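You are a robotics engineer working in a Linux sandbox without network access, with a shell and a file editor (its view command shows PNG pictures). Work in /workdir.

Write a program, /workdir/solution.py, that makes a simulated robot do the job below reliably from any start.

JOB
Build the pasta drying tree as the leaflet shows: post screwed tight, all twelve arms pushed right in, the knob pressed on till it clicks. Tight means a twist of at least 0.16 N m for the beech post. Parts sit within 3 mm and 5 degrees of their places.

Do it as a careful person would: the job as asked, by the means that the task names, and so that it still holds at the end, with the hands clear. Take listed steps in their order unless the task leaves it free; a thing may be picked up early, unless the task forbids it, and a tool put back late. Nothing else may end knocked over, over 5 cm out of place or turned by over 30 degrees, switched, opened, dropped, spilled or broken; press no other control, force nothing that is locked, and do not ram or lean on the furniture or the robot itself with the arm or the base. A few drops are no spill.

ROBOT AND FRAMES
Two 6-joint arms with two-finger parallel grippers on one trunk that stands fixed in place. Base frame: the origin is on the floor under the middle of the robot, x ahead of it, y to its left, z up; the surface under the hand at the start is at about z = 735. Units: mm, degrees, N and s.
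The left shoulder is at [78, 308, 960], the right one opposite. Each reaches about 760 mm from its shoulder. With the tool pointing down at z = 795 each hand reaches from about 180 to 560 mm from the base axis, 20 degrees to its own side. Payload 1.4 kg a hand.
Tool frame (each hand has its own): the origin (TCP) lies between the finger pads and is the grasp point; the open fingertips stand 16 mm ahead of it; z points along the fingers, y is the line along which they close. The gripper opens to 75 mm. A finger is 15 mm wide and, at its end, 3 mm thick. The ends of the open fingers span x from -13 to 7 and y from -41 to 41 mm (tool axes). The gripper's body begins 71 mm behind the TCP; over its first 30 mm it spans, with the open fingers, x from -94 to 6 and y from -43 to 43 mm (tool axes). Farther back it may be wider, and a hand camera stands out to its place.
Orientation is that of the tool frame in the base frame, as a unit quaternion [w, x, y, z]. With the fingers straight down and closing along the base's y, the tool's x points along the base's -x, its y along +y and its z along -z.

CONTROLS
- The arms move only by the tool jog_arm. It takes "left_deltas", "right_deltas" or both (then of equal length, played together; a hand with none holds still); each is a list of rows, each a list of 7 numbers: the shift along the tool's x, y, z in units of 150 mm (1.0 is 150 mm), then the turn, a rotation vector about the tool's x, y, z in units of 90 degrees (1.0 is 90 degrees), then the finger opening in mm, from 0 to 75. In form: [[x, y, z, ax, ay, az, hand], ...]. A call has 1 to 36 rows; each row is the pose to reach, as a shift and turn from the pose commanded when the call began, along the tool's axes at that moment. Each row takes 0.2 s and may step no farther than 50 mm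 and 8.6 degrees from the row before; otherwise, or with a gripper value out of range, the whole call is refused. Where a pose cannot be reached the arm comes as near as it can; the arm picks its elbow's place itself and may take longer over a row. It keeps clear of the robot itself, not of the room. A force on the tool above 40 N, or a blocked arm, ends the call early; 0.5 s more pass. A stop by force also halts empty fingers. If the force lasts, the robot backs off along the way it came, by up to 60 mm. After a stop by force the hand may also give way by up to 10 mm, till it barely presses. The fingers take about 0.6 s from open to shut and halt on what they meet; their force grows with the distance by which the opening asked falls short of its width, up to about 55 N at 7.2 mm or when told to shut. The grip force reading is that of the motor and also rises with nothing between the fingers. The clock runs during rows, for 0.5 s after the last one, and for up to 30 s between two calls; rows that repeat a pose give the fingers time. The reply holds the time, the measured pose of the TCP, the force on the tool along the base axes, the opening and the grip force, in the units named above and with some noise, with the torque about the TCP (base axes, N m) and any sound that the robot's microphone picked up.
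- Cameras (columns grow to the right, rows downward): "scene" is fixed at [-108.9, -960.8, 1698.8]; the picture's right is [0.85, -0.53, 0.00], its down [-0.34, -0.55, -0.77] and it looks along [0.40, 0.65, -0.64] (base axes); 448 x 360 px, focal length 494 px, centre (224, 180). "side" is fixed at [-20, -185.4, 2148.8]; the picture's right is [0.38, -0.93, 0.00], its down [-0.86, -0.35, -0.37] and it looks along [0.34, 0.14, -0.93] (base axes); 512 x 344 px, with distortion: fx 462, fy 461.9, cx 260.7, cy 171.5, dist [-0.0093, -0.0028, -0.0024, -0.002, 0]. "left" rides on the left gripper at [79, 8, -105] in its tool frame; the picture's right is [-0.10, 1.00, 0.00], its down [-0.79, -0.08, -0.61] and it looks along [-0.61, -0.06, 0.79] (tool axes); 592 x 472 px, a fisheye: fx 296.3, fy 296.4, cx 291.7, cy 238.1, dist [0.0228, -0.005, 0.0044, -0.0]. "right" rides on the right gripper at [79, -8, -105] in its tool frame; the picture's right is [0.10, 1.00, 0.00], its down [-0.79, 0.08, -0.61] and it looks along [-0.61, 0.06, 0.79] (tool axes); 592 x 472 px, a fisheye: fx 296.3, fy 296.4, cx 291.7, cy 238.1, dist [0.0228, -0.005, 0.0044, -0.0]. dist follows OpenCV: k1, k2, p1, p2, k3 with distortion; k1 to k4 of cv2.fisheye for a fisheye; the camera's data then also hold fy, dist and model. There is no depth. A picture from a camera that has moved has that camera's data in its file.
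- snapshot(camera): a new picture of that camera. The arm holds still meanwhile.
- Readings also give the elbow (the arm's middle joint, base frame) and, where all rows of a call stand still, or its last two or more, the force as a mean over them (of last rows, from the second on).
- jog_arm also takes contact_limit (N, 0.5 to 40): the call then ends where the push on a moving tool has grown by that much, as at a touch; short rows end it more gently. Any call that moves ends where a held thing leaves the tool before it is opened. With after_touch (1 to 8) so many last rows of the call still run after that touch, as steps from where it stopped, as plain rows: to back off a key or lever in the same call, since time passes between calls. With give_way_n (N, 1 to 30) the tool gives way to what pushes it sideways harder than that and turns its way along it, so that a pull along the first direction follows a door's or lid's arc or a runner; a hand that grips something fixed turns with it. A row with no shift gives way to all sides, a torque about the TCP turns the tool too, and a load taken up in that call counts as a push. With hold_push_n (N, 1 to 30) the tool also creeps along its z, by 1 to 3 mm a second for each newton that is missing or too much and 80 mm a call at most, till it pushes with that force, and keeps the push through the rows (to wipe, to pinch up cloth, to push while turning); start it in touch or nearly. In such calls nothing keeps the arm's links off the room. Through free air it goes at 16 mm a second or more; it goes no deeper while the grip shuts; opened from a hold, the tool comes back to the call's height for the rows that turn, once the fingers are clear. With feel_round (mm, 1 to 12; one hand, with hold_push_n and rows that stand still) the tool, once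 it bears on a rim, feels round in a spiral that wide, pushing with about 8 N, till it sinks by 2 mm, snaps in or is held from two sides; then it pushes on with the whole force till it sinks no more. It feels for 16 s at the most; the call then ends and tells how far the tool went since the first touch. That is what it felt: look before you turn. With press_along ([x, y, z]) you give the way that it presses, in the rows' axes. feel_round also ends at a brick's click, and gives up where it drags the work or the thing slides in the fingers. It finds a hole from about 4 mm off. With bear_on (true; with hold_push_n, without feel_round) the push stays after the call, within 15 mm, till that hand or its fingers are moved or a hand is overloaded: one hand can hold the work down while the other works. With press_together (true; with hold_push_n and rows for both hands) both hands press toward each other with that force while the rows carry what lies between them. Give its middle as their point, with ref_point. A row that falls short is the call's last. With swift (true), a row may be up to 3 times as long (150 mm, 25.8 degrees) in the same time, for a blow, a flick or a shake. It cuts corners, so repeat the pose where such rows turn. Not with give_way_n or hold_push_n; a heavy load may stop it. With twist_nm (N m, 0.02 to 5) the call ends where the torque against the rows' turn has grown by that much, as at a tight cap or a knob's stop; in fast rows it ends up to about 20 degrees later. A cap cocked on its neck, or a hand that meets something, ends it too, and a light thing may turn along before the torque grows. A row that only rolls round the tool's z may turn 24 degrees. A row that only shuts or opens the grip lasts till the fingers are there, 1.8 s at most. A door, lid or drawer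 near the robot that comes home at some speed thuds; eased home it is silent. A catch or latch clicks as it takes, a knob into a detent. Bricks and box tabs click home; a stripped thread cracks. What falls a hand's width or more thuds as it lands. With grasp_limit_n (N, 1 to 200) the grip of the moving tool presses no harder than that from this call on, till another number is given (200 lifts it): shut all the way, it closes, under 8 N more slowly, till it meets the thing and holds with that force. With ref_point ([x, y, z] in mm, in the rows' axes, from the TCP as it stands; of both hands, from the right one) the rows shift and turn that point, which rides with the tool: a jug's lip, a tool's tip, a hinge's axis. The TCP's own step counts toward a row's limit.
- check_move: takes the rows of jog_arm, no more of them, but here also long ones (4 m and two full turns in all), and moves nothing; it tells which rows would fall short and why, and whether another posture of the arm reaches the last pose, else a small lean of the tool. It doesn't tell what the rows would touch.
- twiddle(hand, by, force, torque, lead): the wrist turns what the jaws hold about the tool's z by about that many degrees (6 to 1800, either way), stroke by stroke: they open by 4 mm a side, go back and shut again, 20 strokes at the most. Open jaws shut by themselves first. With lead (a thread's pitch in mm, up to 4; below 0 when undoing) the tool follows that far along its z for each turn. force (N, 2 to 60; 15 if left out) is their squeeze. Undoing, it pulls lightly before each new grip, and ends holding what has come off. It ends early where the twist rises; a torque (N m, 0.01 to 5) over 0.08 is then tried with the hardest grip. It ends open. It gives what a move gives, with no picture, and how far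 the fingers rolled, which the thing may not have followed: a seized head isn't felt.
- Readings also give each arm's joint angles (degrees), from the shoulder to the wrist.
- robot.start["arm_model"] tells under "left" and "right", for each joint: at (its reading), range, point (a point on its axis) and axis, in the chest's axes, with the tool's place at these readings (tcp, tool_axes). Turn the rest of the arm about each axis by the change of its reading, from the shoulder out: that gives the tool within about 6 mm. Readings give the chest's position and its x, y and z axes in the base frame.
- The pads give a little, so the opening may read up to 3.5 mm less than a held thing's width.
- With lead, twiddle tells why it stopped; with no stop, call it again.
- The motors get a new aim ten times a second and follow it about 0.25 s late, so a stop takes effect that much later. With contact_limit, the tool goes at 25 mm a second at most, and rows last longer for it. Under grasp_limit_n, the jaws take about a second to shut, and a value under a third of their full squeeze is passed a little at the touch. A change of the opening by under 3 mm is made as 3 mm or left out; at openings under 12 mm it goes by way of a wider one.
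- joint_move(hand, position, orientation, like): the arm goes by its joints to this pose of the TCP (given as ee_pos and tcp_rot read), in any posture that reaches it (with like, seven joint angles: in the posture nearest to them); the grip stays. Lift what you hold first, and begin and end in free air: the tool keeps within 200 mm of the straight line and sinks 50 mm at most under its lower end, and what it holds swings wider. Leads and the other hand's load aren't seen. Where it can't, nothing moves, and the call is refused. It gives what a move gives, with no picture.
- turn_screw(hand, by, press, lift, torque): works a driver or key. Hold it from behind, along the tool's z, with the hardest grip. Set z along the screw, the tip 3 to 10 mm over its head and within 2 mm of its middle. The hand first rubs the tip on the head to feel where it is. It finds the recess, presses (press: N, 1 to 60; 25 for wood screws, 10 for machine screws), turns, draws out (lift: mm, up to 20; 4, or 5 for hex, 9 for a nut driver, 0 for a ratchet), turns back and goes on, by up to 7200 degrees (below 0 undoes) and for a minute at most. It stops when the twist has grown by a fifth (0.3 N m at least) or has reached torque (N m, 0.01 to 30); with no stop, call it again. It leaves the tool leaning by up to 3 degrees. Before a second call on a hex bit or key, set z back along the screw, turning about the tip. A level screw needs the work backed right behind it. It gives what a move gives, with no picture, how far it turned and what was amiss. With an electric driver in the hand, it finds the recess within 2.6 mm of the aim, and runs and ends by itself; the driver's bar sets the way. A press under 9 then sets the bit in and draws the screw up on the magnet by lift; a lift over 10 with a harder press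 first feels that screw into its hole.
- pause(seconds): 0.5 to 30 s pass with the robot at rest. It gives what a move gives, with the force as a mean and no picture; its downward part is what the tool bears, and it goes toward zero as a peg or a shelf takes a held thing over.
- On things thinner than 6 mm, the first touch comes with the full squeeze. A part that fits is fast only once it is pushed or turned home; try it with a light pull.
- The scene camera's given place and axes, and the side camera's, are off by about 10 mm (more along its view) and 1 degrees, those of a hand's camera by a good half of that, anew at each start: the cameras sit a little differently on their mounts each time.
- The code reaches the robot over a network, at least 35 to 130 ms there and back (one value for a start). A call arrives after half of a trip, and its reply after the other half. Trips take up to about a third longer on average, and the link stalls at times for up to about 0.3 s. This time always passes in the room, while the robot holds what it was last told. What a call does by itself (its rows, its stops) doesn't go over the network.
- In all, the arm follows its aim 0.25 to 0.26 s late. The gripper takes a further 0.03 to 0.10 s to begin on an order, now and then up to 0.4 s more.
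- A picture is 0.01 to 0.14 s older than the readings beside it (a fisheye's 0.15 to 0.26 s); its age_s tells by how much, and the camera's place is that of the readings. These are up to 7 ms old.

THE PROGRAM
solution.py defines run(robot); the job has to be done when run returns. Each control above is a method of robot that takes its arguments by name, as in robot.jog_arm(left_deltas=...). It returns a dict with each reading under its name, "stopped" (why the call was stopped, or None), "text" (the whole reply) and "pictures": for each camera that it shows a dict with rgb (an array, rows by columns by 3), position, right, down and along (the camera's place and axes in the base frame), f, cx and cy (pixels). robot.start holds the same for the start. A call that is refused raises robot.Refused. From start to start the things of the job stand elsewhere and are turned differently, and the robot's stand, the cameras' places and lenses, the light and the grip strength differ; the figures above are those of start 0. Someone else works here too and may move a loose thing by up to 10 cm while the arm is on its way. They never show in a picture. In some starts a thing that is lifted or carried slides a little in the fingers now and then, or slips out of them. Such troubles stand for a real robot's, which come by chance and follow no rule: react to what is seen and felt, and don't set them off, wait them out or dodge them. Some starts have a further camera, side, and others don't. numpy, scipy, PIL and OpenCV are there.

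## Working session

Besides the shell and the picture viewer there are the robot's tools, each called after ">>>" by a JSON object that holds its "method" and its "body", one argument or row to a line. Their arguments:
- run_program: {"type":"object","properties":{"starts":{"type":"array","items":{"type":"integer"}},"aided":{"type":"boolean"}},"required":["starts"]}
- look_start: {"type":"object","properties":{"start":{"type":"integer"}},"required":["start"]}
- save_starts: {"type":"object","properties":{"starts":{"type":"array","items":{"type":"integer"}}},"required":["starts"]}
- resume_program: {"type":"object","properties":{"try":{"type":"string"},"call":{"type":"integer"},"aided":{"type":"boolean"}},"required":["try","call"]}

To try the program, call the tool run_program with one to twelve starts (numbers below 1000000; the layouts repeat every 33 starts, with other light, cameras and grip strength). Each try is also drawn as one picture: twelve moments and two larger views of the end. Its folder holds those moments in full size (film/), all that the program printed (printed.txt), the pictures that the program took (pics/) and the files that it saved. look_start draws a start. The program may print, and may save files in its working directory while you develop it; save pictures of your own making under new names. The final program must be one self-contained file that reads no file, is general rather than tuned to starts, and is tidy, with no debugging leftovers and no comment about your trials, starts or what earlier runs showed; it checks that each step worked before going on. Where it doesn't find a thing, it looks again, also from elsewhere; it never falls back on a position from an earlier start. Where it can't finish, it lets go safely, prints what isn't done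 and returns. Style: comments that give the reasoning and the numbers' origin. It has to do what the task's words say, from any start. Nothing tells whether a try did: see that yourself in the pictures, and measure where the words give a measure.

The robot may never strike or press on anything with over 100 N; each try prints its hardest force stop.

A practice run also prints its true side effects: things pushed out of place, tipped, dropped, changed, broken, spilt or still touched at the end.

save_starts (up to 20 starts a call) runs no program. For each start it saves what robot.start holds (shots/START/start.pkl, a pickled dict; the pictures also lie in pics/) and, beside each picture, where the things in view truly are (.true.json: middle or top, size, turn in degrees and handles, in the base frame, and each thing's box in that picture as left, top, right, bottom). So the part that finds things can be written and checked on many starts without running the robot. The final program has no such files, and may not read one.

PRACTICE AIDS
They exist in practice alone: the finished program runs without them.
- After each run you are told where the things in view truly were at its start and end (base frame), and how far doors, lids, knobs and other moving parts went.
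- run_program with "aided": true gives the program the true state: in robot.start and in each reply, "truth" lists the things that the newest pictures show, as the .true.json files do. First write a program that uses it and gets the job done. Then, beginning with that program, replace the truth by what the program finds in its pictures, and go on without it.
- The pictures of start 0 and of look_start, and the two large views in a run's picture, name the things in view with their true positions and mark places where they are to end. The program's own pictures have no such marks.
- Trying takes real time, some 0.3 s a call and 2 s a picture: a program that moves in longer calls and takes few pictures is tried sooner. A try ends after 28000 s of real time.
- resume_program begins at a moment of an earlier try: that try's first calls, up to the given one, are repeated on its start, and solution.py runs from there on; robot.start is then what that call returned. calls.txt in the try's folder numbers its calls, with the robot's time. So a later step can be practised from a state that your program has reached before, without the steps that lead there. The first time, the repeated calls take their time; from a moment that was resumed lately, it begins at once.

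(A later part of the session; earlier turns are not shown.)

```bash
cd /workdir && cat harness.py | head -170; cat hs.sh hh.sh; ls runs/015_start14 | head -40; cat lg.sh
```

```text
"""harness.py exp=h.py starts.. : runs the job with perfect arms and no pictures, from recorded surveys (cached) or from the truth"""
from fakebot import *
import traceback,time
from lay import truth
def from_truth(g,s):
    r=Plain(g,'/workdir/runs/011_start9'); g['DBG']['robot']=r; job=g['Job'](r); G=type('G',(),g); Z=G.Z
    for arm in job.arms: arm.told=arm.read=arm.q=G.SURVEY[3].copy()
    T=truth(s); clutter=G.GRID[...,0]<200
    for arm,rack in job.racks.items():
        d=[t for t in T if t['name']=='dowel arm' and t['centre'][1]*arm.side>0]; c=np.array([t['centre'] for t in d]); yaw=d[0]['yaw']; a=g['heading'](yaw+90)
        u=c@a; mid=c.mean(0)+a*((u.min()+u.max())/2-u.mean())
        if len(d)<6: mid=mid+a*arm.side*(190-np.ptp(u))/2
        job.put(rack,g['frame'](g['spin'](2,yaw),mid),g['flat'](1,1))
        for _,p,q,_ in rack.solids_at(rack.pose):
            job.dowels.append(job.add('dowel',G.DOWEL,width=12)); job.put(job.dowels[-1],g['along'](q-p,p,-Z),g['flat'](1,1))
        rack.solids=[]
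    for t in T:
        c=np.array(t['centre'],float); tl=np.radians(t['tilt']); ax=g['heading'](t['yaw']-90)*np.sin(tl)+Z*np.cos(tl)
        if t['name']=='marble foot': job.put(job.foot,g['frame'](p=np.r_[c[:2],735]),np.ones(6))
        if t['name']=='beech post': job.put(job.post,g['along'](ax,c-125*ax),np.ones(6))
        if t['name']=='red top knob': job.put(job.knob,g['along'](ax,c-22.5*ax),np.ones(6))
        if t['name']=='post holder': clutter|=g['norm'](G.GRID[...,:2]-c[:2])<42
    job.leaflet=g['distance_to'](G.GRID[...,0]>710); job.clutter=g['distance_to'](clutter|(G.GRID[...,0]>690)); job.spot=job.work_spot([job.knob,job.post])
    return job
def state(g,s,fresh=False):
    f=f'/tmp/rp/state{s}.bin'; g['DBG']['file']=None
    if not os.path.exists(f):
        D=[d for d in sorted(glob.glob(f'/workdir/runs/0*_start*')) if int(d.split('start')[1])%33==int(s) and os.path.exists(d+'/calls.jsonl') and d[14:17]>='007' and d[14:17]!='012' and len(glob.glob(d+'/pics/*.png'))>=12 and os.path.exists(d+'/dbg.txt') and open(d+'/dbg.txt').read(4).startswith(('[0]','[1]'))]
        if D:
            r=Plain(g,D[-1]); g['DBG']['robot']=r; job=g['Job'](r); job.survey()
        else: job=from_truth(g,int(s))
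        g['DBG']['n']=s; CK(job,'x'); os.rename(f'ck_{s}_x.bin',f)
    g['DBG']['robot']=None
    return g['restore'](open(f,'rb').read())
def perfect(g,job):
    J=g['Job']; job.t=0; job.pics=0; job.robot=type('R',(),dict(snapshot=lambda s,camera:0))()
    where=lambda:[f.name for f in traceback.extract_stack()[-5:-2]]
    def play(self,moves,**o):
        moves={a:r for a,r in moves.items() if r}
        if not moves: return True
        n=max(map(len,moves.values())); self.t+=.2*n+.7
        for arm,rows in moves.items():
            Q=np.array([q for q,_ in rows]); lee=g['leeway'](Q).min(); own=self.own_room(arm,Q,self.hand_balls(arm)).min()
            if lee<0: g['dbg']('WARN leeway',lee,arm.name,where(),Q[g['leeway'](Q).argmin()].round())
            if own<-3: g['dbg']('WARN body',own,arm.name,where())
            arm.told,arm.grip=rows[-1]; arm.read=arm.q=arm.told; arm.width=arm.grip or (43 if 'grasp_limit_n' in o else arm.width); arm.torque=arm.force=np.zeros(3)
            if where()[-1]=='holds' and len(rows)==5: arm.read=arm.q=rows[0][0]
        self.heard+='snap'; self.stopped=None; return True
    def picture(self,arm): self.pics+=1; return type('V',(),dict(arm=arm,q=arm.q))
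    take=J.take
    def take2(self,picks,*a,**k):
        def squeeze(o,**k):
            for arm in o: arm.grip=0; arm.width=picks[arm][0].width-1
        self.squeeze=squeeze; take(self,picks,*a,**k); del self.squeeze
    g['veins']=lambda *a:0; g['turn_between']=lambda *a:-job.last
    def stroke(self,arm,start,angle,shift): job.last=angle; J.stroke(self,arm,start,angle,shift)
    def depths(self): return np.array([19,19])
    def find_holes(self,v): self.tree.holes=list(g['HOLES']); return True
    job.__class__=type('P',(J,),dict(play=play,picture=picture,see=lambda *a,**k:1,take=take2,find_holes=find_holes,stroke=stroke,depths=depths,tip=lambda s,a,d:np.array([0,0,-18]) if where()[-1]=='fit_level' else J.tip(s,a,d)))
if __name__=='__main__':
    A=[a for a in sys.argv[1:] if '=' in a]; g=load(None,A); os.makedirs('/tmp/rp',exist_ok=True); os.chdir('/tmp/rp'); CK=g['checkpoint']; g['checkpoint']=lambda *a:None
    for s in [a for a in sys.argv[1:] if '=' not in a]:
        try:
            job=state(g,s); perfect(g,job); g['DBG']['file']=sys.stdout; g['DBG']['n']=s; t0=time.time()
            g['dry'](job)
        except Exception as e: print(s,'FAIL',repr(e),[f.name for f in traceback.extract_tb(e.__traceback__)][2:],getattr(job,'level',None) if 'job' in dir() else '') if type(e).__name__=='Mishap' else (traceback.print_exc(-3),sys.exit())
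        print(s,'robot s',round(job.t),'pics',job.pics,'cpu',round(time.time()-t0,1),flush=True)
#!/bin/bash
cd /workdir; ./hh.sh ${EXP:-h1.py} ${@:-$(seq 0 32)} > /tmp/all.txt 2>&1
python3 - <<'E'
import re,collections
D=collections.defaultdict(dict)
for l in open('/tmp/all.txt'):
    m=re.match(r'\[(\d+)\] (WARN \w+|route short by) (\S+)(.*)',l)
    if m:
        k=m[2].split()[-1] if 'WARN' in m[2] else 'route'; v=float(m[3]); w=re.findall(r"'(\w+)'",m[4]); 
        if k not in D[int(m[1])] or v<D[int(m[1])][k][0]: D[int(m[1])][k]=(round(v),'/'.join(w[1:]))
    m=re.match(r'(\d+) (FAIL.*|robot s .*)',l)
    if m: D[int(m[1])][m[2][:4]]=m[2].replace('robot s ','').replace('Mishap','')[:130]
    if 'Error' in l: print(l)
for s in sorted(D):
    if len(D[s])>1: print(s,*[f'{k}{v}' if isinstance(v,tuple) else v for k,v in D[s].items()])
print('times',[int(D[s]['robo'].split()[0]) for s in sorted(D) if 'robo' in D[s]])
E
#!/bin/bash
# hh.sh exp starts...
cd /workdir; e=$1; shift; a=(); b=(); i=0
for s in "$@"; do if ((i++%2)); then b+=($s); else a+=($s); fi; done
export OMP_NUM_THREADS=1 OPENBLAS_NUM_THREADS=1
python3 harness.py exp=$e ${a[@]} > /tmp/h1.txt 2>&1 & python3 harness.py exp=$e ${b[@]} > /tmp/h2.txt 2>&1; wait; cat /tmp/h1.txt /tmp/h2.txt
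calls.jsonl
calls.txt
ck_12_erect_post0.bin
ck_133_fit_level0.bin
ck_169_lined0.bin
ck_178_lined0.bin
ck_190_fit_level1.bin
ck_218_lined1.bin
ck_232_fit_level2.bin
ck_262_lined2.bin
ck_273_fit_level3.bin
ck_303_lined3.bin
ck_314_fit_level4.bin
ck_343_lined4.bin
ck_354_fit_level5.bin
ck_369_fit_level5.bin
ck_394_fit_level5.bin
ck_408_fit_level5.bin
ck_54_erect_post0.bin
ck_86_screw_post0.bin
dbg.txt
film.png
printed.txt
solution.py
#!/bin/bash
# lg.sh rundir from to [regex to exclude]
grep -E "^\[" /workdir/runs/$1/dbg.txt | awk -v a=$2 -v b=$3 '{ if (match($0,/^\[[0-9]+\]/)) n=substr($0,2,RLENGTH-2)+0; if (n>=a && n<=b) print }' | grep -vE "${4:-^XXX}" | sed -E 's/ +/ /g; s/\[ /[/g; s/ \]/]/g; s/array//g; s/dowel arm/d/g' | sed -E "s/\[?\('stop[^)]*\)\]?,?//g" | cut -c1-${W:-210}
```

```bash
cd /workdir && grep -n "MISHAP\|Mishap\|plan \|CHECKPOINT\|level done" runs/015_start14/dbg.txt | cut -c1-200 | head -60; echo; grep -n "MISHAP\|Mishap\|plan \|CHECKPOINT\|level done" runs/015_start11/dbg.txt | cut -c1-200 | head -50
```

```text
111:[12] CHECKPOINT erect_post0
112:[12] plan knob -inf None
113:[12] plan knob 61.86 ('right', array([ 450. , -135.5,  750.5]), array([-0.54,  0.22, -0.81]), array([ 0.22, -0.5 , -0.84]))
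141:[24] plan knob 77.22 ('right', array([ 480., -220.,  735.]), array([ 0.03,  0.75, -0.66]), array([ 0.33, -0.58, -0.74]))
167:[34] post plan 45.04 ('left', (65, 19.0, 100))
182:[41] MISHAP  line 1779, in fetch_post
189:    raise Mishap(f"the {self.held(arm)[0].name} slipped out of the {arm.name} hand")
190:<run_path>.Mishap: the post slipped out of the left hand
286:[54] CHECKPOINT erect_post0
287:[54] post plan 40.97 ('left', (95, 19.0, 100))
355:[86] CHECKPOINT screw_post0
464:[133] CHECKPOINT fit_level0
465:[133] plan dowel 79.44 ('right', array([262.5 ,  64.95, 740.5 ]), array([ 0., -0., -1.]), array([-0.,  0., -1.]))
491:[143] plan dowel 76.75 ('right', array([ 427.5 , -325.05,  740.5 ]), array([ 0., -0., -1.]), array([ 0.,  0., -1.]))
561:[169] CHECKPOINT lined0
582:[178] CHECKPOINT lined0
610:[190] level done [408.54  55.2  758.71] 18.21
611:[190] CHECKPOINT fit_level1
612:[190] plan dowel 76.86 ('right', array([ 457.5 , -295.05,  740.5 ]), array([ 0., -0., -1.]), array([ 0.,  0., -1.]))
682:[218] CHECKPOINT lined1
718:[232] level done [408.31  49.16 759.01] 17.92
719:[232] CHECKPOINT fit_level2
720:[232] plan dowel 77.26 ('right', array([ 420. , -465. ,  740.5]), array([ 0., -0., -1.]), array([-0., -0., -1.]))
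789:[262] CHECKPOINT lined2
818:[273] level done [404.51  43.63 759.07] 17.5
819:[273] CHECKPOINT fit_level3
820:[273] plan dowel 76.84 ('right', array([ 420. , -465. ,  740.5]), array([ 0., -0., -1.]), array([ 0., -0., -1.]))
886:[303] CHECKPOINT lined3
915:[314] level done [399.59  36.99 759.59] 17.99
916:[314] CHECKPOINT fit_level4
917:[314] plan dowel 78.3 ('right', array([ 427.5 , -295.05,  740.5 ]), array([ 0., -0., -1.]), array([ 0.,  0., -1.]))
977:[343] CHECKPOINT lined4
1006:[354] level done [396.02  35.77 759.5 ] 17.59
1007:[354] CHECKPOINT fit_level5
1008:[354] plan dowel -inf None
1009:[354] MISHAP 
1018:    raise Mishap(f"no way to move the {thing.name}")
1019:<run_path>.Mishap: no way to move the dowel
1060:[369] CHECKPOINT fit_level5
1061:[369] plan dowel 52.43 ('left', array([270. , 375. , 740.5]), array([-0.,  0., -1.]), array([ 0.,  0., -1.]))
1080:[381] plan dowel -inf None
1081:[381] MISHAP 
1090:    raise Mishap(f"no way to move the {thing.name}")
1091:<run_path>.Mishap: no way to move the dowel
1130:[394] CHECKPOINT fit_level5
1131:[394] plan dowel -inf None
1132:[394] MISHAP 
1141:    raise Mishap(f"no way to move the {thing.name}")
1142:<run_path>.Mishap: no way to move the dowel
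1181:[408] CHECKPOINT fit_level5
1182:[408] plan dowel -inf None
1183:[408] MISHAP 
1192:    raise Mishap(f"no way to move the {thing.name}")
1193:<run_path>.Mishap: no way to move the dowel

103:[12] CHECKPOINT erect_post0
104:[12] plan knob 63.12 ('left', array([440., 300., 735.]), array([-0.52, -0.49, -0.7 ]), array([ 0.  ,  0.67, -0.74]))
134:[25] post plan 59.26 ('right', (65, 19.0, 110))
200:[57] CHECKPOINT screw_post0
299:[101] CHECKPOINT fit_level0
350:[118] CHECKPOINT lined0
379:[129] level done [378.91  44.37 758.87] 18.78
380:[129] CHECKPOINT fit_level1
381:[129] plan dowel 74.8 ('left', array([487.5 , 385.05, 740.5 ]), array([ 0., -0., -1.]), array([ 0., -0., -1.]))
419:[144] MISHAP ()
428:    raise Mishap(f"the {thing.name} {complaint}")
429:<run_path>.Mishap: the dowel is not where it was
514:[159] CHECKPOINT fit_level1
563:[178] CHECKPOINT lined1
592:[189] level done [380.77  42.69 759.3 ] 18.83
593:[189] CHECKPOINT fit_level2
594:[189] plan dowel 74.47 ('left', array([420. , 525. , 740.5]), array([ 0., -0., -1.]), array([ 0.,  0., -1.]))
670:[221] CHECKPOINT lined2
705:[233] CHECKPOINT lined2
734:[244] level done [388.15  52.97 759.37] 18.02
735:[244] CHECKPOINT fit_level3
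736:[244] plan dowel 75.55 ('left', array([420. , 525. , 740.5]), array([ 0., -0., -1.]), array([-0.,  0., -1.]))
758:[255] plan dowel -inf None
759:[255] MISHAP 
768:    raise Mishap(f"no way to move the {thing.name}")
769:<run_path>.Mishap: no way to move the dowel
821:[268] CHECKPOINT fit_level3
822:[268] plan dowel -inf None
823:[268] MISHAP 
832:    raise Mishap(f"no way to move the {thing.name}")
833:<run_path>.Mishap: no way to move the dowel
886:[282] CHECKPOINT fit_level3
887:[282] plan dowel -inf None
888:[282] MISHAP 
897:    raise Mishap(f"no way to move the {thing.name}")
898:<run_path>.Mishap: no way to move the dowel
950:[296] CHECKPOINT fit_level3
951:[296] plan dowel -inf None
952:[296] MISHAP 
961:    raise Mishap(f"no way to move the {thing.name}")
962:<run_path>.Mishap: no way to move the dowel
```

```bash
cd /workdir && cat fakebot.py | head -40; cat > t_ck.py <<'E'
from harness import *
g=load(None,[]); os.chdir('/tmp/rp'); g['DBG']['file']=sys.stdout; g['DBG']['robot']=None; G=type('G',(),g)
for f in sys.argv[1:]:
    job=g['restore'](open('/workdir/runs/'+f,'rb').read()); print(f,'tree',g['place'](job.tree.pose),'spot',job.spot,'knob',g['place'](job.knob.pose))
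    for d in job.dowels:
        if d.pose is None: print('lost'); continue
        w=d.world(); print(' dowel',g['carry'](w,75*G.Z),'az',round(g['azimuth'](w[:3,2])),'rise',w[2,2].round(2),d.holder and d.holder.name,d.fast)
        if d.holder: continue
        pose=g['along'](w[:3,2],g['place'](w),-G.Z)
        for arm in job.arms:
            gr=g['rod_grasps']([0],np.arange(45,110,15),(-15,0,15),[11],(0,180))
            print('    ',arm.name,'lay',job.ease(arm,pose@gr,[d],30,(0,60)).max().round(1),'direct',[job.ease(arm,g['along'](p[:3,2],g['place'](p),-G.Z)@G.DOWEL_GRASPS,[d],30,(0,60)).max().round(1) for p in (pose,pose@G.END_FOR_END)])
E
python3 t_ck.py 015_start14/ck_354_fit_level5.bin 015_start14/ck_394_fit_level5.bin 015_start11/ck_268_fit_level3.bin
```

```text
"""plans on recorded survey pictures with a perfect arm, to catch plain errors"""
from replay import *
import pickle
class Plain:
    class Refused(Exception): pass
    def __init__(s,g,d):
        s.g=g; s.start=json.loads(open(d+'/calls.jsonl').readline())['r']; s.start['pictures']={}; s.F=sorted(glob.glob(d+'/pics/*.png'))[4:12]; s.t=0; s.T={}; s.w={'left':75,'right':75}
        for h in s.w: w=s.start[h+'_tcp_rot']; s.T[h]=g['frame'](g['Rotation'].from_quat(w[1:]+w[:1]).as_matrix(),s.start[h+'_ee_pos'])
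    def snapshot(s,camera):
        if not s.F: raise Done('no more pictures')
        f=s.F.pop(0); p=json.load(open(f[:-4]+'.json')); p['rgb']=np.array(Image.open(f).convert('RGB')); return dict(pictures={camera:p})
    def jog_arm(s,**kw):
        g=s.g; r=dict(stopped=None)
        for h in s.w:
            if h+'_deltas' in kw:
                x=np.array(kw[h+'_deltas'][-1]); s.T[h]=s.T[h]@g['frame'](g['rot'](x[3:6]*90),x[:3]*150); s.w[h]=x[6]; n=len(kw[h+'_deltas'])
            q=g['Rotation'].from_matrix(s.T[h][:3,:3]).as_quat(); r.update({h+'_ee_pos':s.T[h][:3,3].tolist(),h+'_tcp_rot':[q[3],*q[:3]],h+'_gripper_width':s.w[h],h+'_force':[0,0,0],h+'_wrist_torque':[0,0,0]})
        s.t+=.2*n+.5; r['time_s']=s.t; return r
if __name__=='__main__':
    g=load(None); os.makedirs('/tmp/rp',exist_ok=True); os.chdir('/tmp/rp')
    for s in sys.argv[1:]:
        try: g['run'](Plain(g,f'/workdir/runs/007_start{s}'))
        except Done as e: pass
        os.system(f"echo {s}; grep -v '  see' dbg.txt | grep -E 'plan|route|Error' | cut -c1-200; tail -1 dbg.txt | cut -c1-150")
015_start14/ck_354_fit_level5.bin tree [396.02  35.77 759.5 ] spot [390.  30. 735.] knob [ 478.2  -221.18  734.33]
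 dowel [401.3  372.7  756.46] az -2 rise -0.0 None False
     left lay 44.0 direct [-inf, 44.0]
     right lay -inf direct [-inf, -inf]
 dowel [402.93 410.78 756.5 ] az -2 rise 0.0 None False
     left lay 44.0 direct [-inf, 44.0]
     right lay -inf direct [-inf, -inf]
015_start14/ck_394_fit_level5.bin tree [396.53  34.61 758.92] spot [390.  30. 735.] knob [ 477.85 -221.25  734.24]
 dowel [401.26 372.26 756.43] az -2 rise -0.0 None False
     left lay 44.2 direct [-inf, 44.8]
     right lay -inf direct [-inf, -inf]
 dowel [269.04 299.22 740.79] az -91 rise 0.0 None False
     left lay 23.9 direct [5.8, -inf]
     right lay -inf direct [22.0, -inf]
015_start11/ck_268_fit_level3.bin tree [388.47  53.79 758.71] spot [390.  30. 735.] knob [437.85 301.82 734.41]
 dowel [419.78 447.88 740.6 ] az -90 rise -0.0 None False
     left lay 22.7 direct [21.1, -inf]
     right lay -inf direct [-inf, -inf]
 dowel [277.04 388.54 756.47] az -6 rise 0.0 None False
     left lay 44.0 direct [-inf, -inf]
     right lay -inf direct [-inf, -inf]
 dowel [280.84 426.43 756.65] az -6 rise -0.0 None False
     left lay 44.0 direct [-inf, -inf]
     right lay -inf direct [-inf, -inf]
 dowel [ 512.56 -126.69  743.01] az -74 rise 0.0 None False
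     left lay -inf direct [-inf, -inf]
     right lay 5.9 direct [-inf, -inf]
 dowel [ 425.01 -211.74  760.35] az -12 rise -0.07 None False
     left lay -inf direct [-inf, -inf]
     right lay -inf direct [-inf, -inf]
 dowel [ 419.81 -228.08  757.1 ] az 164 rise 0.0 None False
     left lay -inf direct [-inf, -inf]
     right lay -inf direct [-inf, -inf]
```

View /workdir/runs/015_start14/film.png

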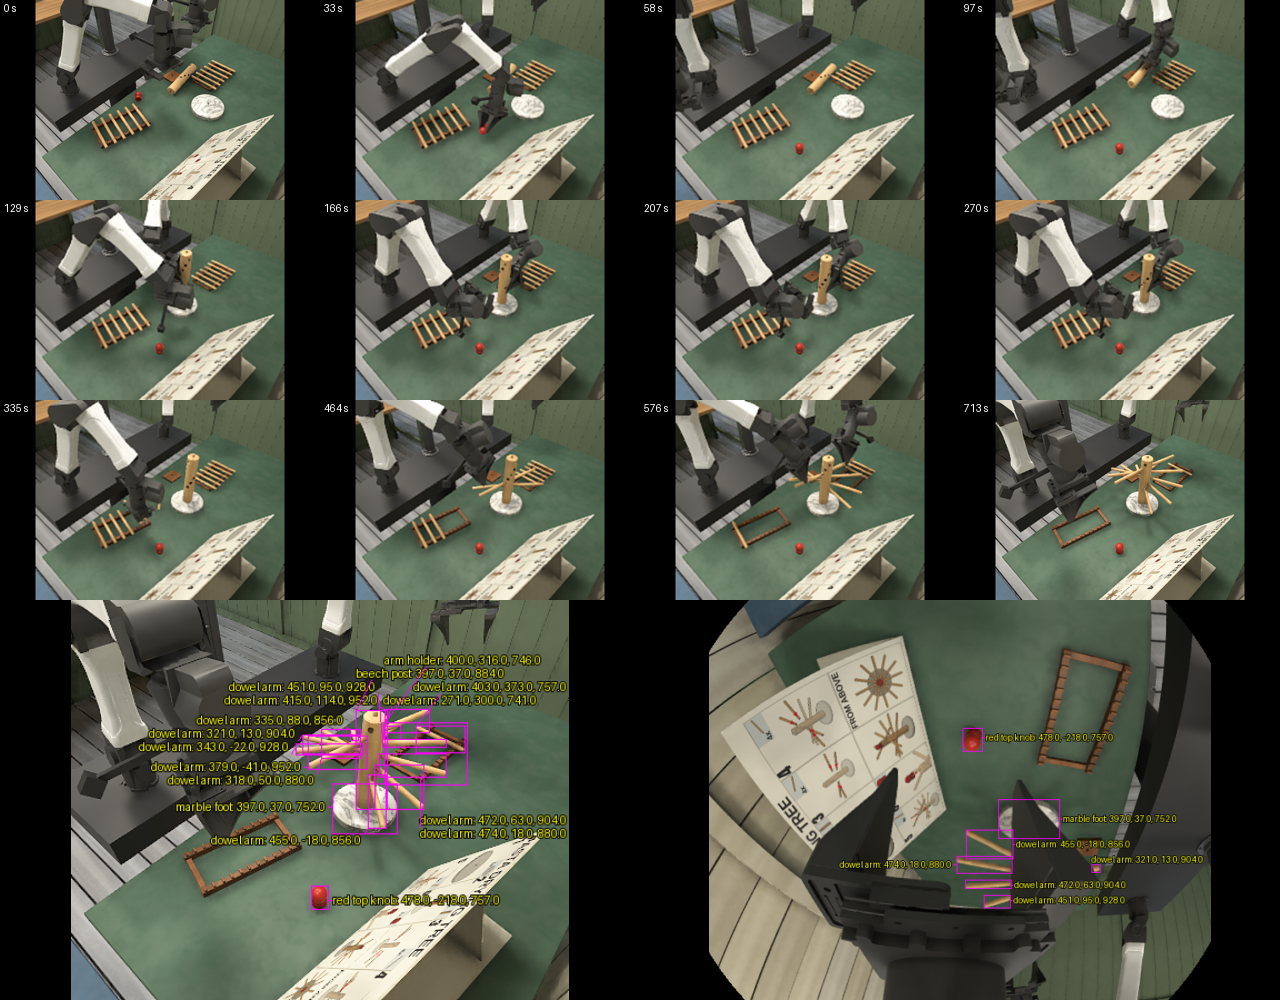

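```bash
cd /workdir && ls; ls start0/pics shots | head -50; ls shots/0/pics 2>/dev/null
```

```text
build.py
cal0.py
cal1.py
cal2.py
cal2_1.pkl
cal2_22.pkl
cal2_28.pkl
cal2_29.pkl
cal2_3.pkl
cal2_9.pkl
cal3.py
cal4.py
cal5.py
cal_0.pkl
cal_23.pkl
cal_26.pkl
cal_33.pkl
cal_66.pkl
cal_7.pkl
devwrap.py
e1.py
e2.py
e3.py
e4.py
e5.py
e6.py
fakebot.py
fit0.py
geo.py
h1.py
h2.py
harness.py
hh.sh
hs.sh
kin.py
lag.py
lagplot.py
lay.py
lg.sh
lib0.py
mont.py
moved.py
pics
plot.py
rect.py
replay.py
runs
shots
solution.py
src
src_v1
src_v2
src_v3
src_v4
start0
stiff.py
stiff2.py
sub.py
summ.py
sv.py
t_body.py
t_ck.py
t_col.py
t_dim.py
t_fing.py
t_fing2.py
t_fing3.py
t_foot.py
t_kin.py
t_knob.py
t_lag.py
t_leaf.py
t_meet.py
t_survey.py
t_sv.py
t_track.py
v
vis0.py
shots:
0
1
10
11
12
13
14
15
16
17
18
19
2
20
21
22
23
24
25
26
27
28
29
3
30
31
32
4
5
6
7
8
9

start0/pics:
000_left.json
000_left.png
000_right.json
000_right.png
000_scene.json
000_scene.png
000_side.json
000_side.png
000_left.json
000_left.png
000_left.true.json
000_right.json
000_right.png
000_right.true.json
000_scene.json
000_scene.png
000_scene.true.json
000_side.json
000_side.png
000_side.true.json
```

```bash
cd /workdir && ls v | head -80; python3 - <<'E'
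import json,glob
for s in range(33):
    for c in ('left','right'):
        t=json.load(open(f'shots/{s}/pics/000_{c}.true.json')); t=t['things'] if isinstance(t,dict) else t
        for x in t:
            if x['name']=='arm holder':
                b=x.get('box') or x.get('box_px'); 
                if b and (b[2]-b[0])*(b[3]-b[1])>30000: print(s,c,b,x['centre'])
E
```

```text
a.png
a.txt
b.png
b.txt
c.png
c1.png
c10.png
c14.png
c15.png
c22.png
c28.png
c29.png
c3.png
c32.png
c5.png
c8.png
c9.png
dbg1.txt
dbg10.txt
dbg14.txt
dbg15.txt
dbg22.txt
dbg28.txt
dbg29.txt
dbg3.txt
dbg32.txt
dbg5.txt
dbg8.txt
dbg9.txt
f_002_left.png
f_003_right.png
f_005_left.png
f_007_right.png
f_009_left.png
f_010_right.png
f_013_left.png
f_014_right.png
f_016_left.png
f_017_right.png
f_019_left.png
f_020_right.png
f_022_left.png
f_023_right.png
f_026_left.png
f_027_right.png
f_029_left.png
f_030_right.png
f_033_left.png
f_034_right.png
f_036_left.png
f_037_right.png
f_040_left.png
f_041_right.png
f_043_left.png
f_044_right.png
f_046_left.png
f_047_right.png
f_049_left.png
f_050_right.png
f_053_left.png
f_054_right.png
f_056_left.png
f_057_right.png
f_060_left.png
f_061_right.png
f_063_left.png
f_064_right.png
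f_066_left.png
f_067_right.png
m.png
m1.png
m2.png
r1.png
r11.png
r12.png
r14.png
r18.png
r2.png
r21.png
r22.png
7 right [23, 11, 242, 152] [328.0, -338.0, 746.0]
13 right [74, 23, 273, 215] [393.0, -384.0, 746.0]
32 right [108, 97, 300, 261] [464.0, -280.0, 746.0]
```

```bash
cd /workdir && python3 - <<'E'
from PIL import Image
a=Image.open('shots/32/pics/000_right.png').crop((100,90,310,270)).resize((840,720),Image.LANCZOS)
b=Image.open('shots/13/pics/000_right.png').crop((66,15,281,222)).resize((748,720),Image.LANCZOS)
m=Image.new('RGB',(1590,720)); m.paste(a,(0,0)); m.paste(b,(842,0)); m.save('v/a.png')
E
```

```text
(no output)
```

View /workdir/v/a.png

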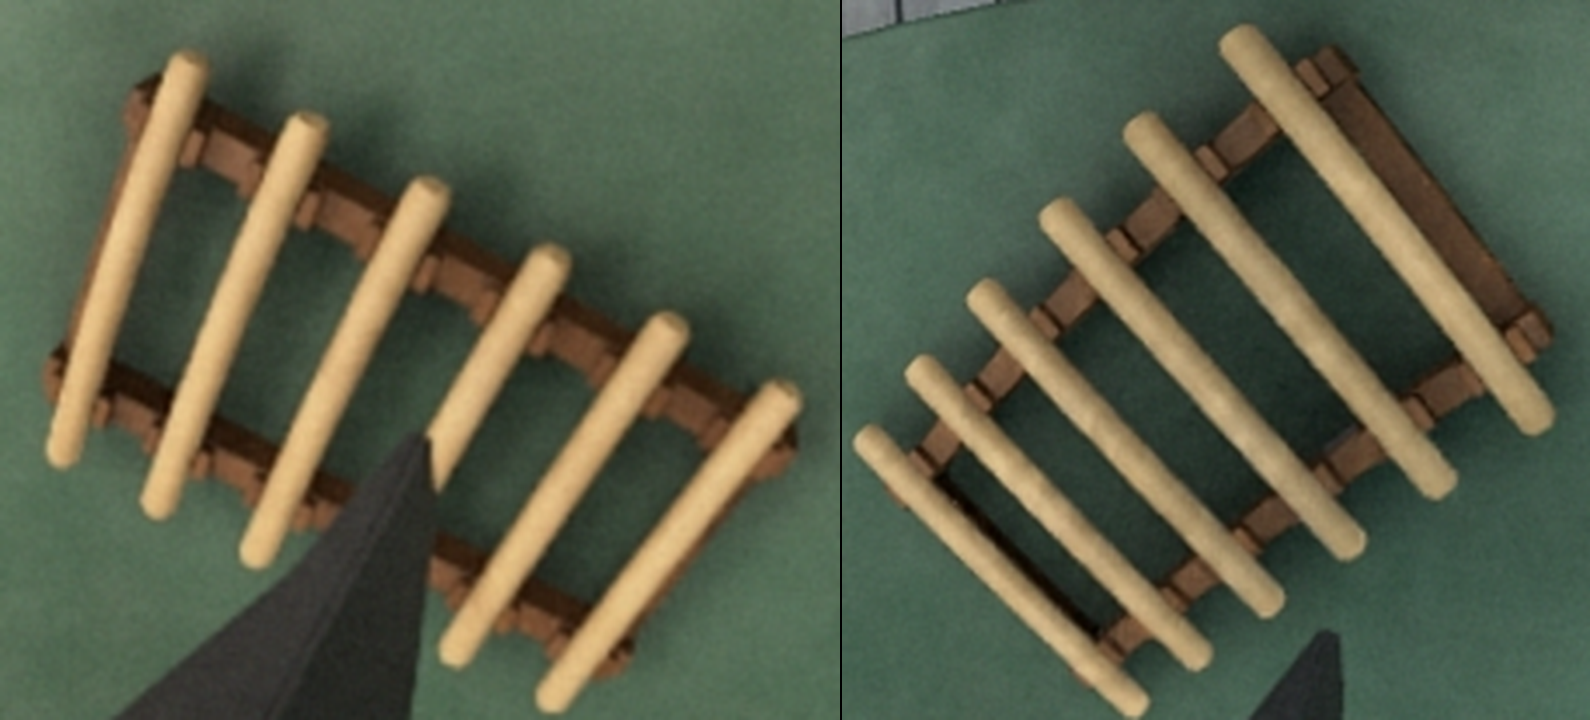

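```bash
cd /workdir && cat > t_bar.py <<'E'
from harness import *
import cv2
g=load(None,[]); g['DBG']['file']=sys.stdout; G=type('G',(),g)
ims=[]
for s in (13,32):
    T=truth(s); p=json.load(open(f'shots/{s}/pics/000_right.json')); p['rgb']=np.array(Image.open(f'shots/{s}/pics/000_right.png').convert('RGB'))
    tr=g['Tracker'](); arm=tr.arms[1]; v=g['View'](arm,p); tr.drift(arm,v.q)
    d=[t for t in T if t['name']=='dowel arm' and t['centre'][1]<0]; c=np.array([t['centre'] for t in d]).mean(0); yaw=d[0]['yaw']
    rack=tr.add('rack',G.RACK,G.RACK_RAILS); 
    pose,_=g['guess_rack']([v],-1); tr.put(rack,pose,[4,4,4,2,2,2]); tr.tie(rack,v)
    for i in range(2): print(tr.see(v,rack))
    K=6; im=cv2.resize(p['rgb'],None,fx=K,fy=K,interpolation=cv2.INTER_LANCZOS4)
    P=lambda pts:((v.project(v.camera(),g['carry'](rack.pose,np.array(pts,float)))+.5)*K)
    for sgn in (1,-1):
        for y in (112,100):
            for h,col,x0 in ((0,(255,255,255),-40),(8,(0,255,255),-20),(12,(255,255,0),0),(16,(255,0,255),20)):
                a,b=P([[x0,sgn*y,h-22],[x0+18,sgn*y,h-22]]); cv2.line(im,tuple(a.round().astype(int).tolist()),tuple(b.round().astype(int).tolist()),col,1)
        m=P([[0,sgn*104,-10]])[0].astype(int); ims.append(np.array(Image.fromarray(im).crop((m[0]-280,m[1]-280,m[0]+280,m[1]+280))))
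Image.fromarray(np.vstack([np.hstack(ims[:2]),np.hstack(ims[2:])])).save('/workdir/v/a.png')
E
python3 t_bar.py
```

```text
[0] rack -1 [0.79] [ 384. -399.    0.] 42
[0]   see r rack n=384 share=1.00 m=5 res=0.11 [-0.08  4.24  5.66 -2.52  2.08 -3.32 -0.11]
1.0
[0]   see r rack n=384 share=1.00 m=0 res=0.11 [ 0.01 -0.03  0.29  0.    0.05 -0.01 -0.01]
1.0
[0] rack -1 [0.74] [ 453. -285.    0.] -26
[0]   see r rack n=357 share=0.96 m=2 res=0.12 [-0.68  0.17  3.21  0.67  0.82 -1.99 -0.15]
0.9607843137254902
[0]   see r rack n=357 share=0.97 m=0 res=0.11 [-0.3   0.16  0.07 -0.04 -0.07  0.   -0.01]
0.969187675070028
```

View /workdir/v/a.png

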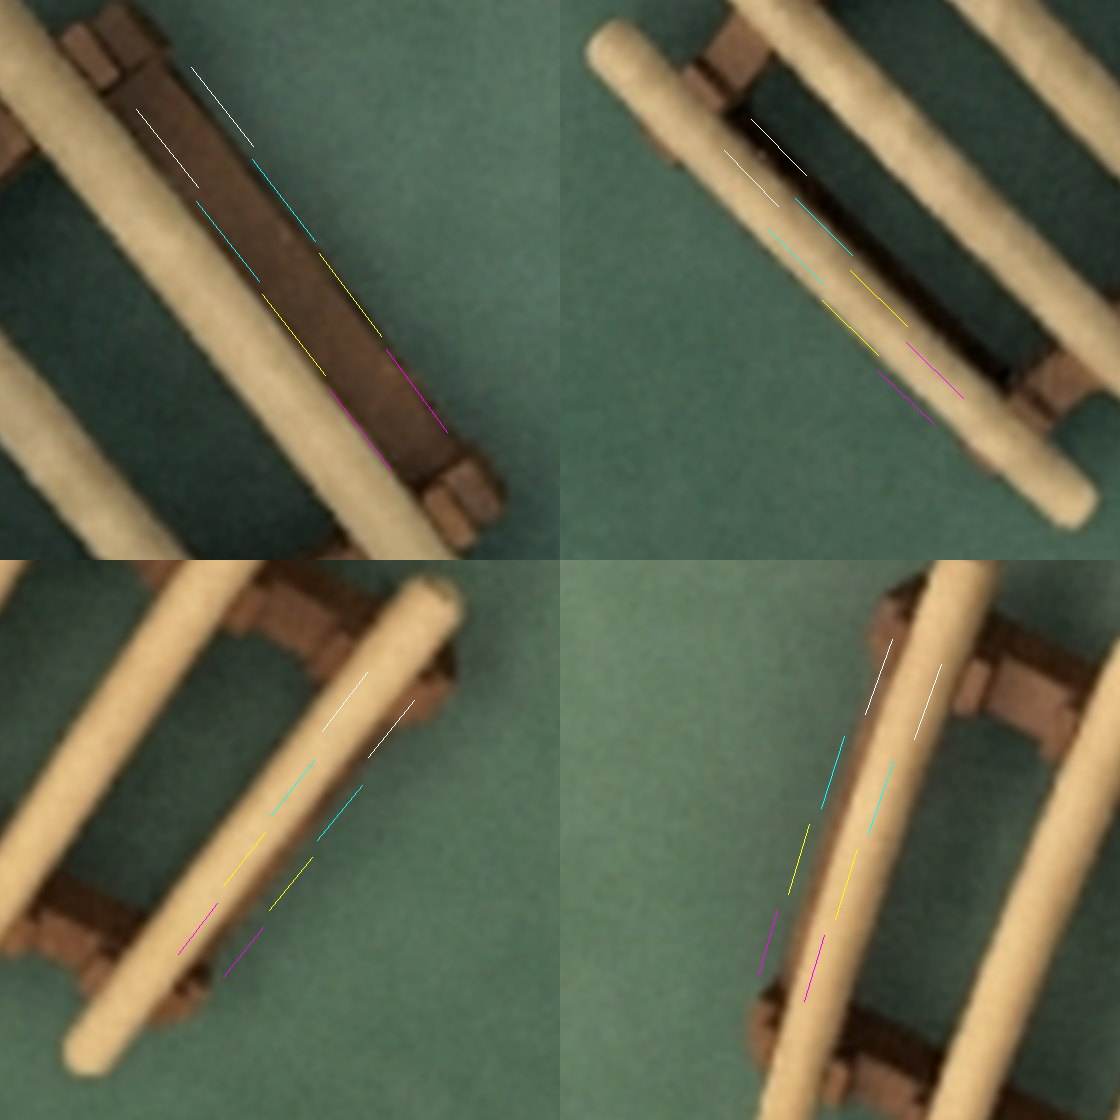

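```bash
cd /workdir && grep -n "Mishap:" runs/015_start{0,3,6,9}/dbg.txt | cut -c1-150; grep -n "share=0.72" runs/015_start{0,6,9,11}/dbg.txt | grep dowel | cut -c1-170 | head; W=170 ./lg.sh 015_start0 44 75 "play|TRUTH" | head -70
```

```text
runs/015_start0/dbg.txt:220:<run_path>.Mishap: the post could not be centred
runs/015_start0/dbg.txt:527:<run_path>.Mishap: an arm did not stay in its hole
runs/015_start0/dbg.txt:728:<run_path>.Mishap: an arm did not stay in its hole
runs/015_start0/dbg.txt:837:<run_path>.Mishap: an arm did not stay in its hole
runs/015_start3/dbg.txt:344:<run_path>.Mishap: the post's holes were not found
runs/015_start3/dbg.txt:456:<run_path>.Mishap: the post's holes were not found
runs/015_start3/dbg.txt:560:<run_path>.Mishap: the post's holes were not found
runs/015_start3/dbg.txt:664:<run_path>.Mishap: the post's holes were not found
runs/015_start3/dbg.txt:769:<run_path>.Mishap: the post's holes were not found
runs/015_start6/dbg.txt:393:<run_path>.Mishap: an arm did not stay in its hole
runs/015_start6/dbg.txt:521:<run_path>.Mishap: an arm did not stay in its hole
runs/015_start6/dbg.txt:722:<run_path>.Mishap: an arm did not stay in its hole
runs/015_start6/dbg.txt:831:<run_path>.Mishap: an arm did not stay in its hole
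runs/015_start6/dbg.txt:941:<run_path>.Mishap: an arm did not stay in its hole
runs/015_start9/dbg.txt:187:<run_path>.Mishap: the foot slipped out of the right hand
runs/015_start9/dbg.txt:289:<run_path>.Mishap: the foot slipped out of the right hand
runs/015_start9/dbg.txt:755:<run_path>.Mishap: an arm did not stay in its hole
runs/015_start9/dbg.txt:970:<run_path>.Mishap: the right hand missed the dowel
runs/015_start9/dbg.txt:1029:<run_path>.Mishap: the right hand missed the dowel
runs/015_start0/dbg.txt:763:[233]   see r dowel n=25 share=0.72 m=1 res=0.12 [-2.06  1.44  1.42  0.43 -0.06  0.36  0.  ]
runs/015_start6/dbg.txt:315:[100]   see l dowel n=64 share=0.72 m=12 res=0.11 [-0.35  0.37  0.13 -0.03 -0.16 -0.06 -0.36]
runs/015_start6/dbg.txt:711:[209]   see l dowel n=65 share=0.72 m=55 res=0.17 [-14.83   4.53   0.48  -1.01   0.34  -3.6    0.07]
runs/015_start6/dbg.txt:820:[235]   see l dowel n=65 share=0.72 m=61 res=0.21 [-15.05   4.37   4.48  -1.33   0.4   -3.44   0.07]
runs/015_start9/dbg.txt:270:[57]   see r dowel n=32 share=0.72 m=14 res=0.20 [-0.89  1.3   1.58  0.09 -0.14  0.12 -0.4 ]
runs/015_start9/dbg.txt:584:[169]   see l dowel n=65 share=0.72 m=2 res=0.08 [ 0.13  0.13  0.09  0.04 -0.1  -0.01 -0.14]
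runs/015_start9/dbg.txt:819:[248]   see r dowel n=62 share=0.72 m=25 res=0.20 [ 4.7  -9.19 -6.74  3.25 -1.67  5.59  0.04]
runs/015_start9/dbg.txt:878:[272]   see r dowel n=59 share=0.72 m=2 res=0.15 [ 0.96 -1.16 -0.28  2.   -0.49 -0.2   0.04]
[45] see r foot n=87 share=0.86 m=1 res=0.26 [-0.23 0.4 1.04 0.04 0.1 -0.02 0.01]
[45] see r post n=46 share=0.72 m=13 res=0.27 [1.04 -0.4 -0.23 0.17 -1.15 -0.02 0.17]
[45] post off [7.99 -0.48 -4.83 -0.92 -2.17 0.02]
[46] viewpoint 60 70 0 33.46 [(8.895450757420353, 15), (104.86951912219426, 80)]
[48] see r foot n=77 share=0.90 m=8 res=0.17 [2.71 2.26 2.25 0.4 -0.13 -0.02 -0.09]
[48] see r post n=58 share=0.81 m=32 res=0.17 [0.86 1.17 -2.41 -0.29 -0.17 0.18 -0.07]
[48] post off [1.88 0.03 -7.35 -0.02 -0.5 0.]
[50] see r foot n=78 share=0.88 m=4 res=0.16 [0.99 0.05 0.33 0. -0.04 -0.06 -0.07]
[50] see r post n=56 share=0.81 m=10 res=0.24 [-0.04 -0.46 -6.72 1.19 -1.09 0.23 -0.11]
[50] post off [-1.16 0.19 6.52 -1.25 1.53 -0.01]
[52] see r foot n=76 share=0.89 m=0 res=0.20 [0.21 -0.02 0.01 -0.01 0.02 -0.02 -0.05]
[52] see r post n=57 share=0.56 m=5 res=0.26 [0.7 0.84 -0.14 0.14 -0.06 0.33 -0.12]
[52] post off [-2.07 -3.34 1.66 -0.98 0.57 -0.01]
[54] see r foot n=78 share=0.91 m=0 res=0.19 [0.13 -0.02 0.09 -0. 0.02 -0.02 -0.04]
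[54] see r post n=57 share=0.68 m=58 res=0.30 [0.12 0.39 2.94 -0.53 0.31 -0.32 -0.23]
[54] post off [0.94 -0.33 -0.87 0.16 -0.3 -0.]
[56] see r foot n=76 share=0.92 m=1 res=0.18 [0.28 0.13 0.1 0.02 -0.01 -0.01 -0.04]
[56] see r post n=65 share=0.77 m=13 res=0.18 [0.51 1.15 4.35 -1.66 1.11 0.01 -0.09]
[56] post off [-1.13 0.74 -5.93 2.06 -1.17 -0.02]
[57] MISHAP py", line 2167, in next_step
[64] see r fingers n=69 share=1.00 m=1 res=0.07 [-0.14 -0.06 0.12 -0.01 0. 0.03 0.04]
[67] see r fingers n=68 share=0.95 m=0 res=0.08 [-0. 0.06 -0.01 0.03 -0.01 -0.02 -0.02]
[70] see r fingers n=70 share=0.93 m=0 res=0.08 [0.03 -0. -0.09 -0.01 0. -0.02 -0.]
[73] see r fingers n=71 share=0.98 m=0 res=0.07 [-0.01 -0.01 -0.01 -0.01 -0.02 0. 0.03]
[73] see l foot n=58 share=0.95 m=0 res=0.08 [0.07 -0.4 -0.07 0.02 -0. -0. -0.01]
[73] see l knob n=28 share=0.00 m=0 res=0.00 [0. 0. 0. 0. 0. 0. 0.]
[73] see l dowel n=53 share=0.96 m=0 res=0.07 [0.05 -0.05 -0.53 0.07 0.19 0.1 0.01]
[73] see l dowel n=28 share=0.14 m=0 res=0.46 [-0.33 -0.64 -0.04 -0.01 0. 0.05 0.]
[73] see l dowel n=55 share=0.00 m=0 res=0.00 [0. 0. 0. 0. 0. 0. 0.]
[73] see l dowel n=54 share=0.20 m=10 res=0.19 [8.33 -1.73 2.7 -0.07 -0.41 0.24 0.03]
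[73] see l dowel n=51 share=0.00 m=0 res=0.00 [0. 0. 0. 0. 0. 0. 0.]
[73] see l dowel n=48 share=0.15 m=34 res=0.53 [6.79 15.66 3.34 0.14 -0.32 2.16 0.05]
[73] see r foot n=58 share=0.93 m=1 res=0.09 [-1.41 -0.85 -0.99 -0.11 0.13 0.03 -0.01]
[73] see r knob n=26 share=0.96 m=1 res=0.21 [0.23 -2.09 -0.49 -0.41 0.16 -0.12 -0.04]
[73] see r dowel n=52 share=1.00 m=2 res=0.10 [1.63 -1.51 -0.96 0.04 0.4 -0.23 0.03]
[73] see r dowel n=54 share=1.00 m=0 res=0.16 [1.18 -1.03 -0.03 -0. 0.05 -0.04 -0.03]
[73] see r dowel n=50 share=1.00 m=2 res=0.15 [2.38 -1.4 -0.67 0.02 0.35 -0.13 -0.02]
[73] see r dowel n=57 share=0.98 m=2 res=0.18 [2.4 -0.98 -0.56 0.02 0.34 -0.19 0.05]
[73] see r dowel n=55 share=1.00 m=2 res=0.09 [2.35 -0.73 -0.56 0.02 0.25 -0.14 -0.08]
[73] see r dowel n=56 share=1.00 m=1 res=0.17 [2.68 -0.53 -0.37 0.01 0.19 -0.16 -0.02]
[73] see l knob n=31 share=0.90 m=4 res=0.14 [-3.84 2.76 -0.19 0.28 0.47 -0.12 -0.03]
[73] see l dowel n=66 share=1.00 m=1 res=0.07 [-1.03 -0.01 0.27 -0.05 -0.02 0.11 -0.01]
[73] see l dowel n=66 share=0.46 m=13 res=0.33 [-3.94 -4.98 0.61 -0.15 -0.22 2.58 0.04]
[73] see l dowel n=61 share=0.22 m=10 res=0.24 [-2.62 9.88 0.59 0.08 0.02 0.34 0.01]
[73] see l dowel n=60 share=0.19 m=8 res=0.28 [4.19 -7.33 0.34 -0.07 -0.1 -1.03 0.02]
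[73] see l dowel n=58 share=0.19 m=5 res=0.15 [3.68 -5.72 0.25 -0.05 -0.08 -0.77 0.02]
[73] see l dowel n=56 share=0.25 m=8 res=0.15 [1.86 -7.95 -0.49 -0.04 0.02 -1.31 0.01]
[73] see r dowel n=37 share=0.89 m=5 res=0.12 [-4.44 1.11 1.42 0.01 0.2 -0.2 -0.02]
[73] see r dowel n=46 share=0.93 m=4 res=0.15 [-0.38 0.77 -0.53 0.04 -0.03 -0.04 -0.22]
[73] see r dowel n=55 share=0.96 m=3 res=0.12 [-0.93 0.04 1.17 -0.01 -0.13 -0.13 -0.13]
[73] see r dowel n=59 share=1.00 m=2 res=0.12 [-1.11 -0.24 1.03 -0.01 -0.01 -0.07 -0.03]
[73] see r dowel n=60 share=0.98 m=2 res=0.09 [-1.21 -0.28 1.59 -0.01 0. 0.03 0.03]
[73] see r dowel n=64 share=1.00 m=3 res=0.10 [-1.34 -0.61 1.13 -0.01 0.1 0.06 0.09]
[73] see l foot n=73 share=0.49 m=1 res=0.07 [0.02 -1.75 0.78 -0.14 -0.03 -0.05 0.]
[73] see l dowel n=62 share=1.00 m=2 res=0.11 [1.23 -1.19 -0.06 0.01 0.13 0.08 -0.09]
[73] see l dowel n=58 share=1.00 m=0 res=0.10 [0.05 0.4 -0.29 0.03 0.06 0.15 -0.06]
[73] see l dowel n=57 share=1.00 m=1 res=0.08 [-0.06 0.52 -0.58 0.06 0.13 0.2 -0.04]
[73] see l dowel n=56 share=1.00 m=0 res=0.07 [-0.5 0.6 -0.07 -0. -0.01 0.24 -0.01]
[73] see l dowel n=54 share=1.00 m=1 res=0.08 [-1.54 0.57 0.48 -0.08 -0.16 -0.06 -0.02]
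[73] see l dowel n=52 share=1.00 m=0 res=0.05 [-0.62 0.34 -0.1 -0. -0. 0.04 -0.02]
[73] see r foot n=73 share=0.93 m=1 res=0.11 [0.23 -1.11 0.09 -0.08 -0.01 -0.04 0.06]
[73] see r knob n=26 share=0.92 m=1 res=0.17 [1.1 0.33 0.93 -0.04 0.02 -0.16 0.05]
[73] see r dowel n=34 share=1.00 m=2 res=0.12 [-0.45 0.93 -0.85 0.05 0.08 -0.03 0.1]
[73] see r dowel n=45 share=1.00 m=1 res=0.11 [-0.13 0.23 -0.16 0. 0.02 -0. 0.1]
[73] see r dowel n=50 share=1.00 m=0 res=0.09 [-0.05 0.03 -0. -0. -0.01 -0.04 0.06]
[73] see l knob n=28 share=0.87 m=1 res=0.18 [-1.56 -0.73 0.05 -0.04 0.08 0.08 -0.09]
[73] see l dowel n=16 share=1.00 m=3 res=0.11 [-0.77 -1.72 0.72 -0.07 -0.03 -0.28 0.04]
[73] see l dowel n=32 share=1.00 m=2 res=0.12 [-0.38 -0.55 0.24 -0.03 -0.06 -0.21 0.09]
[73] see l dowel n=46 share=1.00 m=1 res=0.13 [-0.37 -0.44 0.3 -0.01 -0.02 -0.06 0.06]
[73] see l dowel n=56 share=1.00 m=7 res=0.12 [2.24 -0.68 -0.45 0.16 0.3 0.17 0.03]
```

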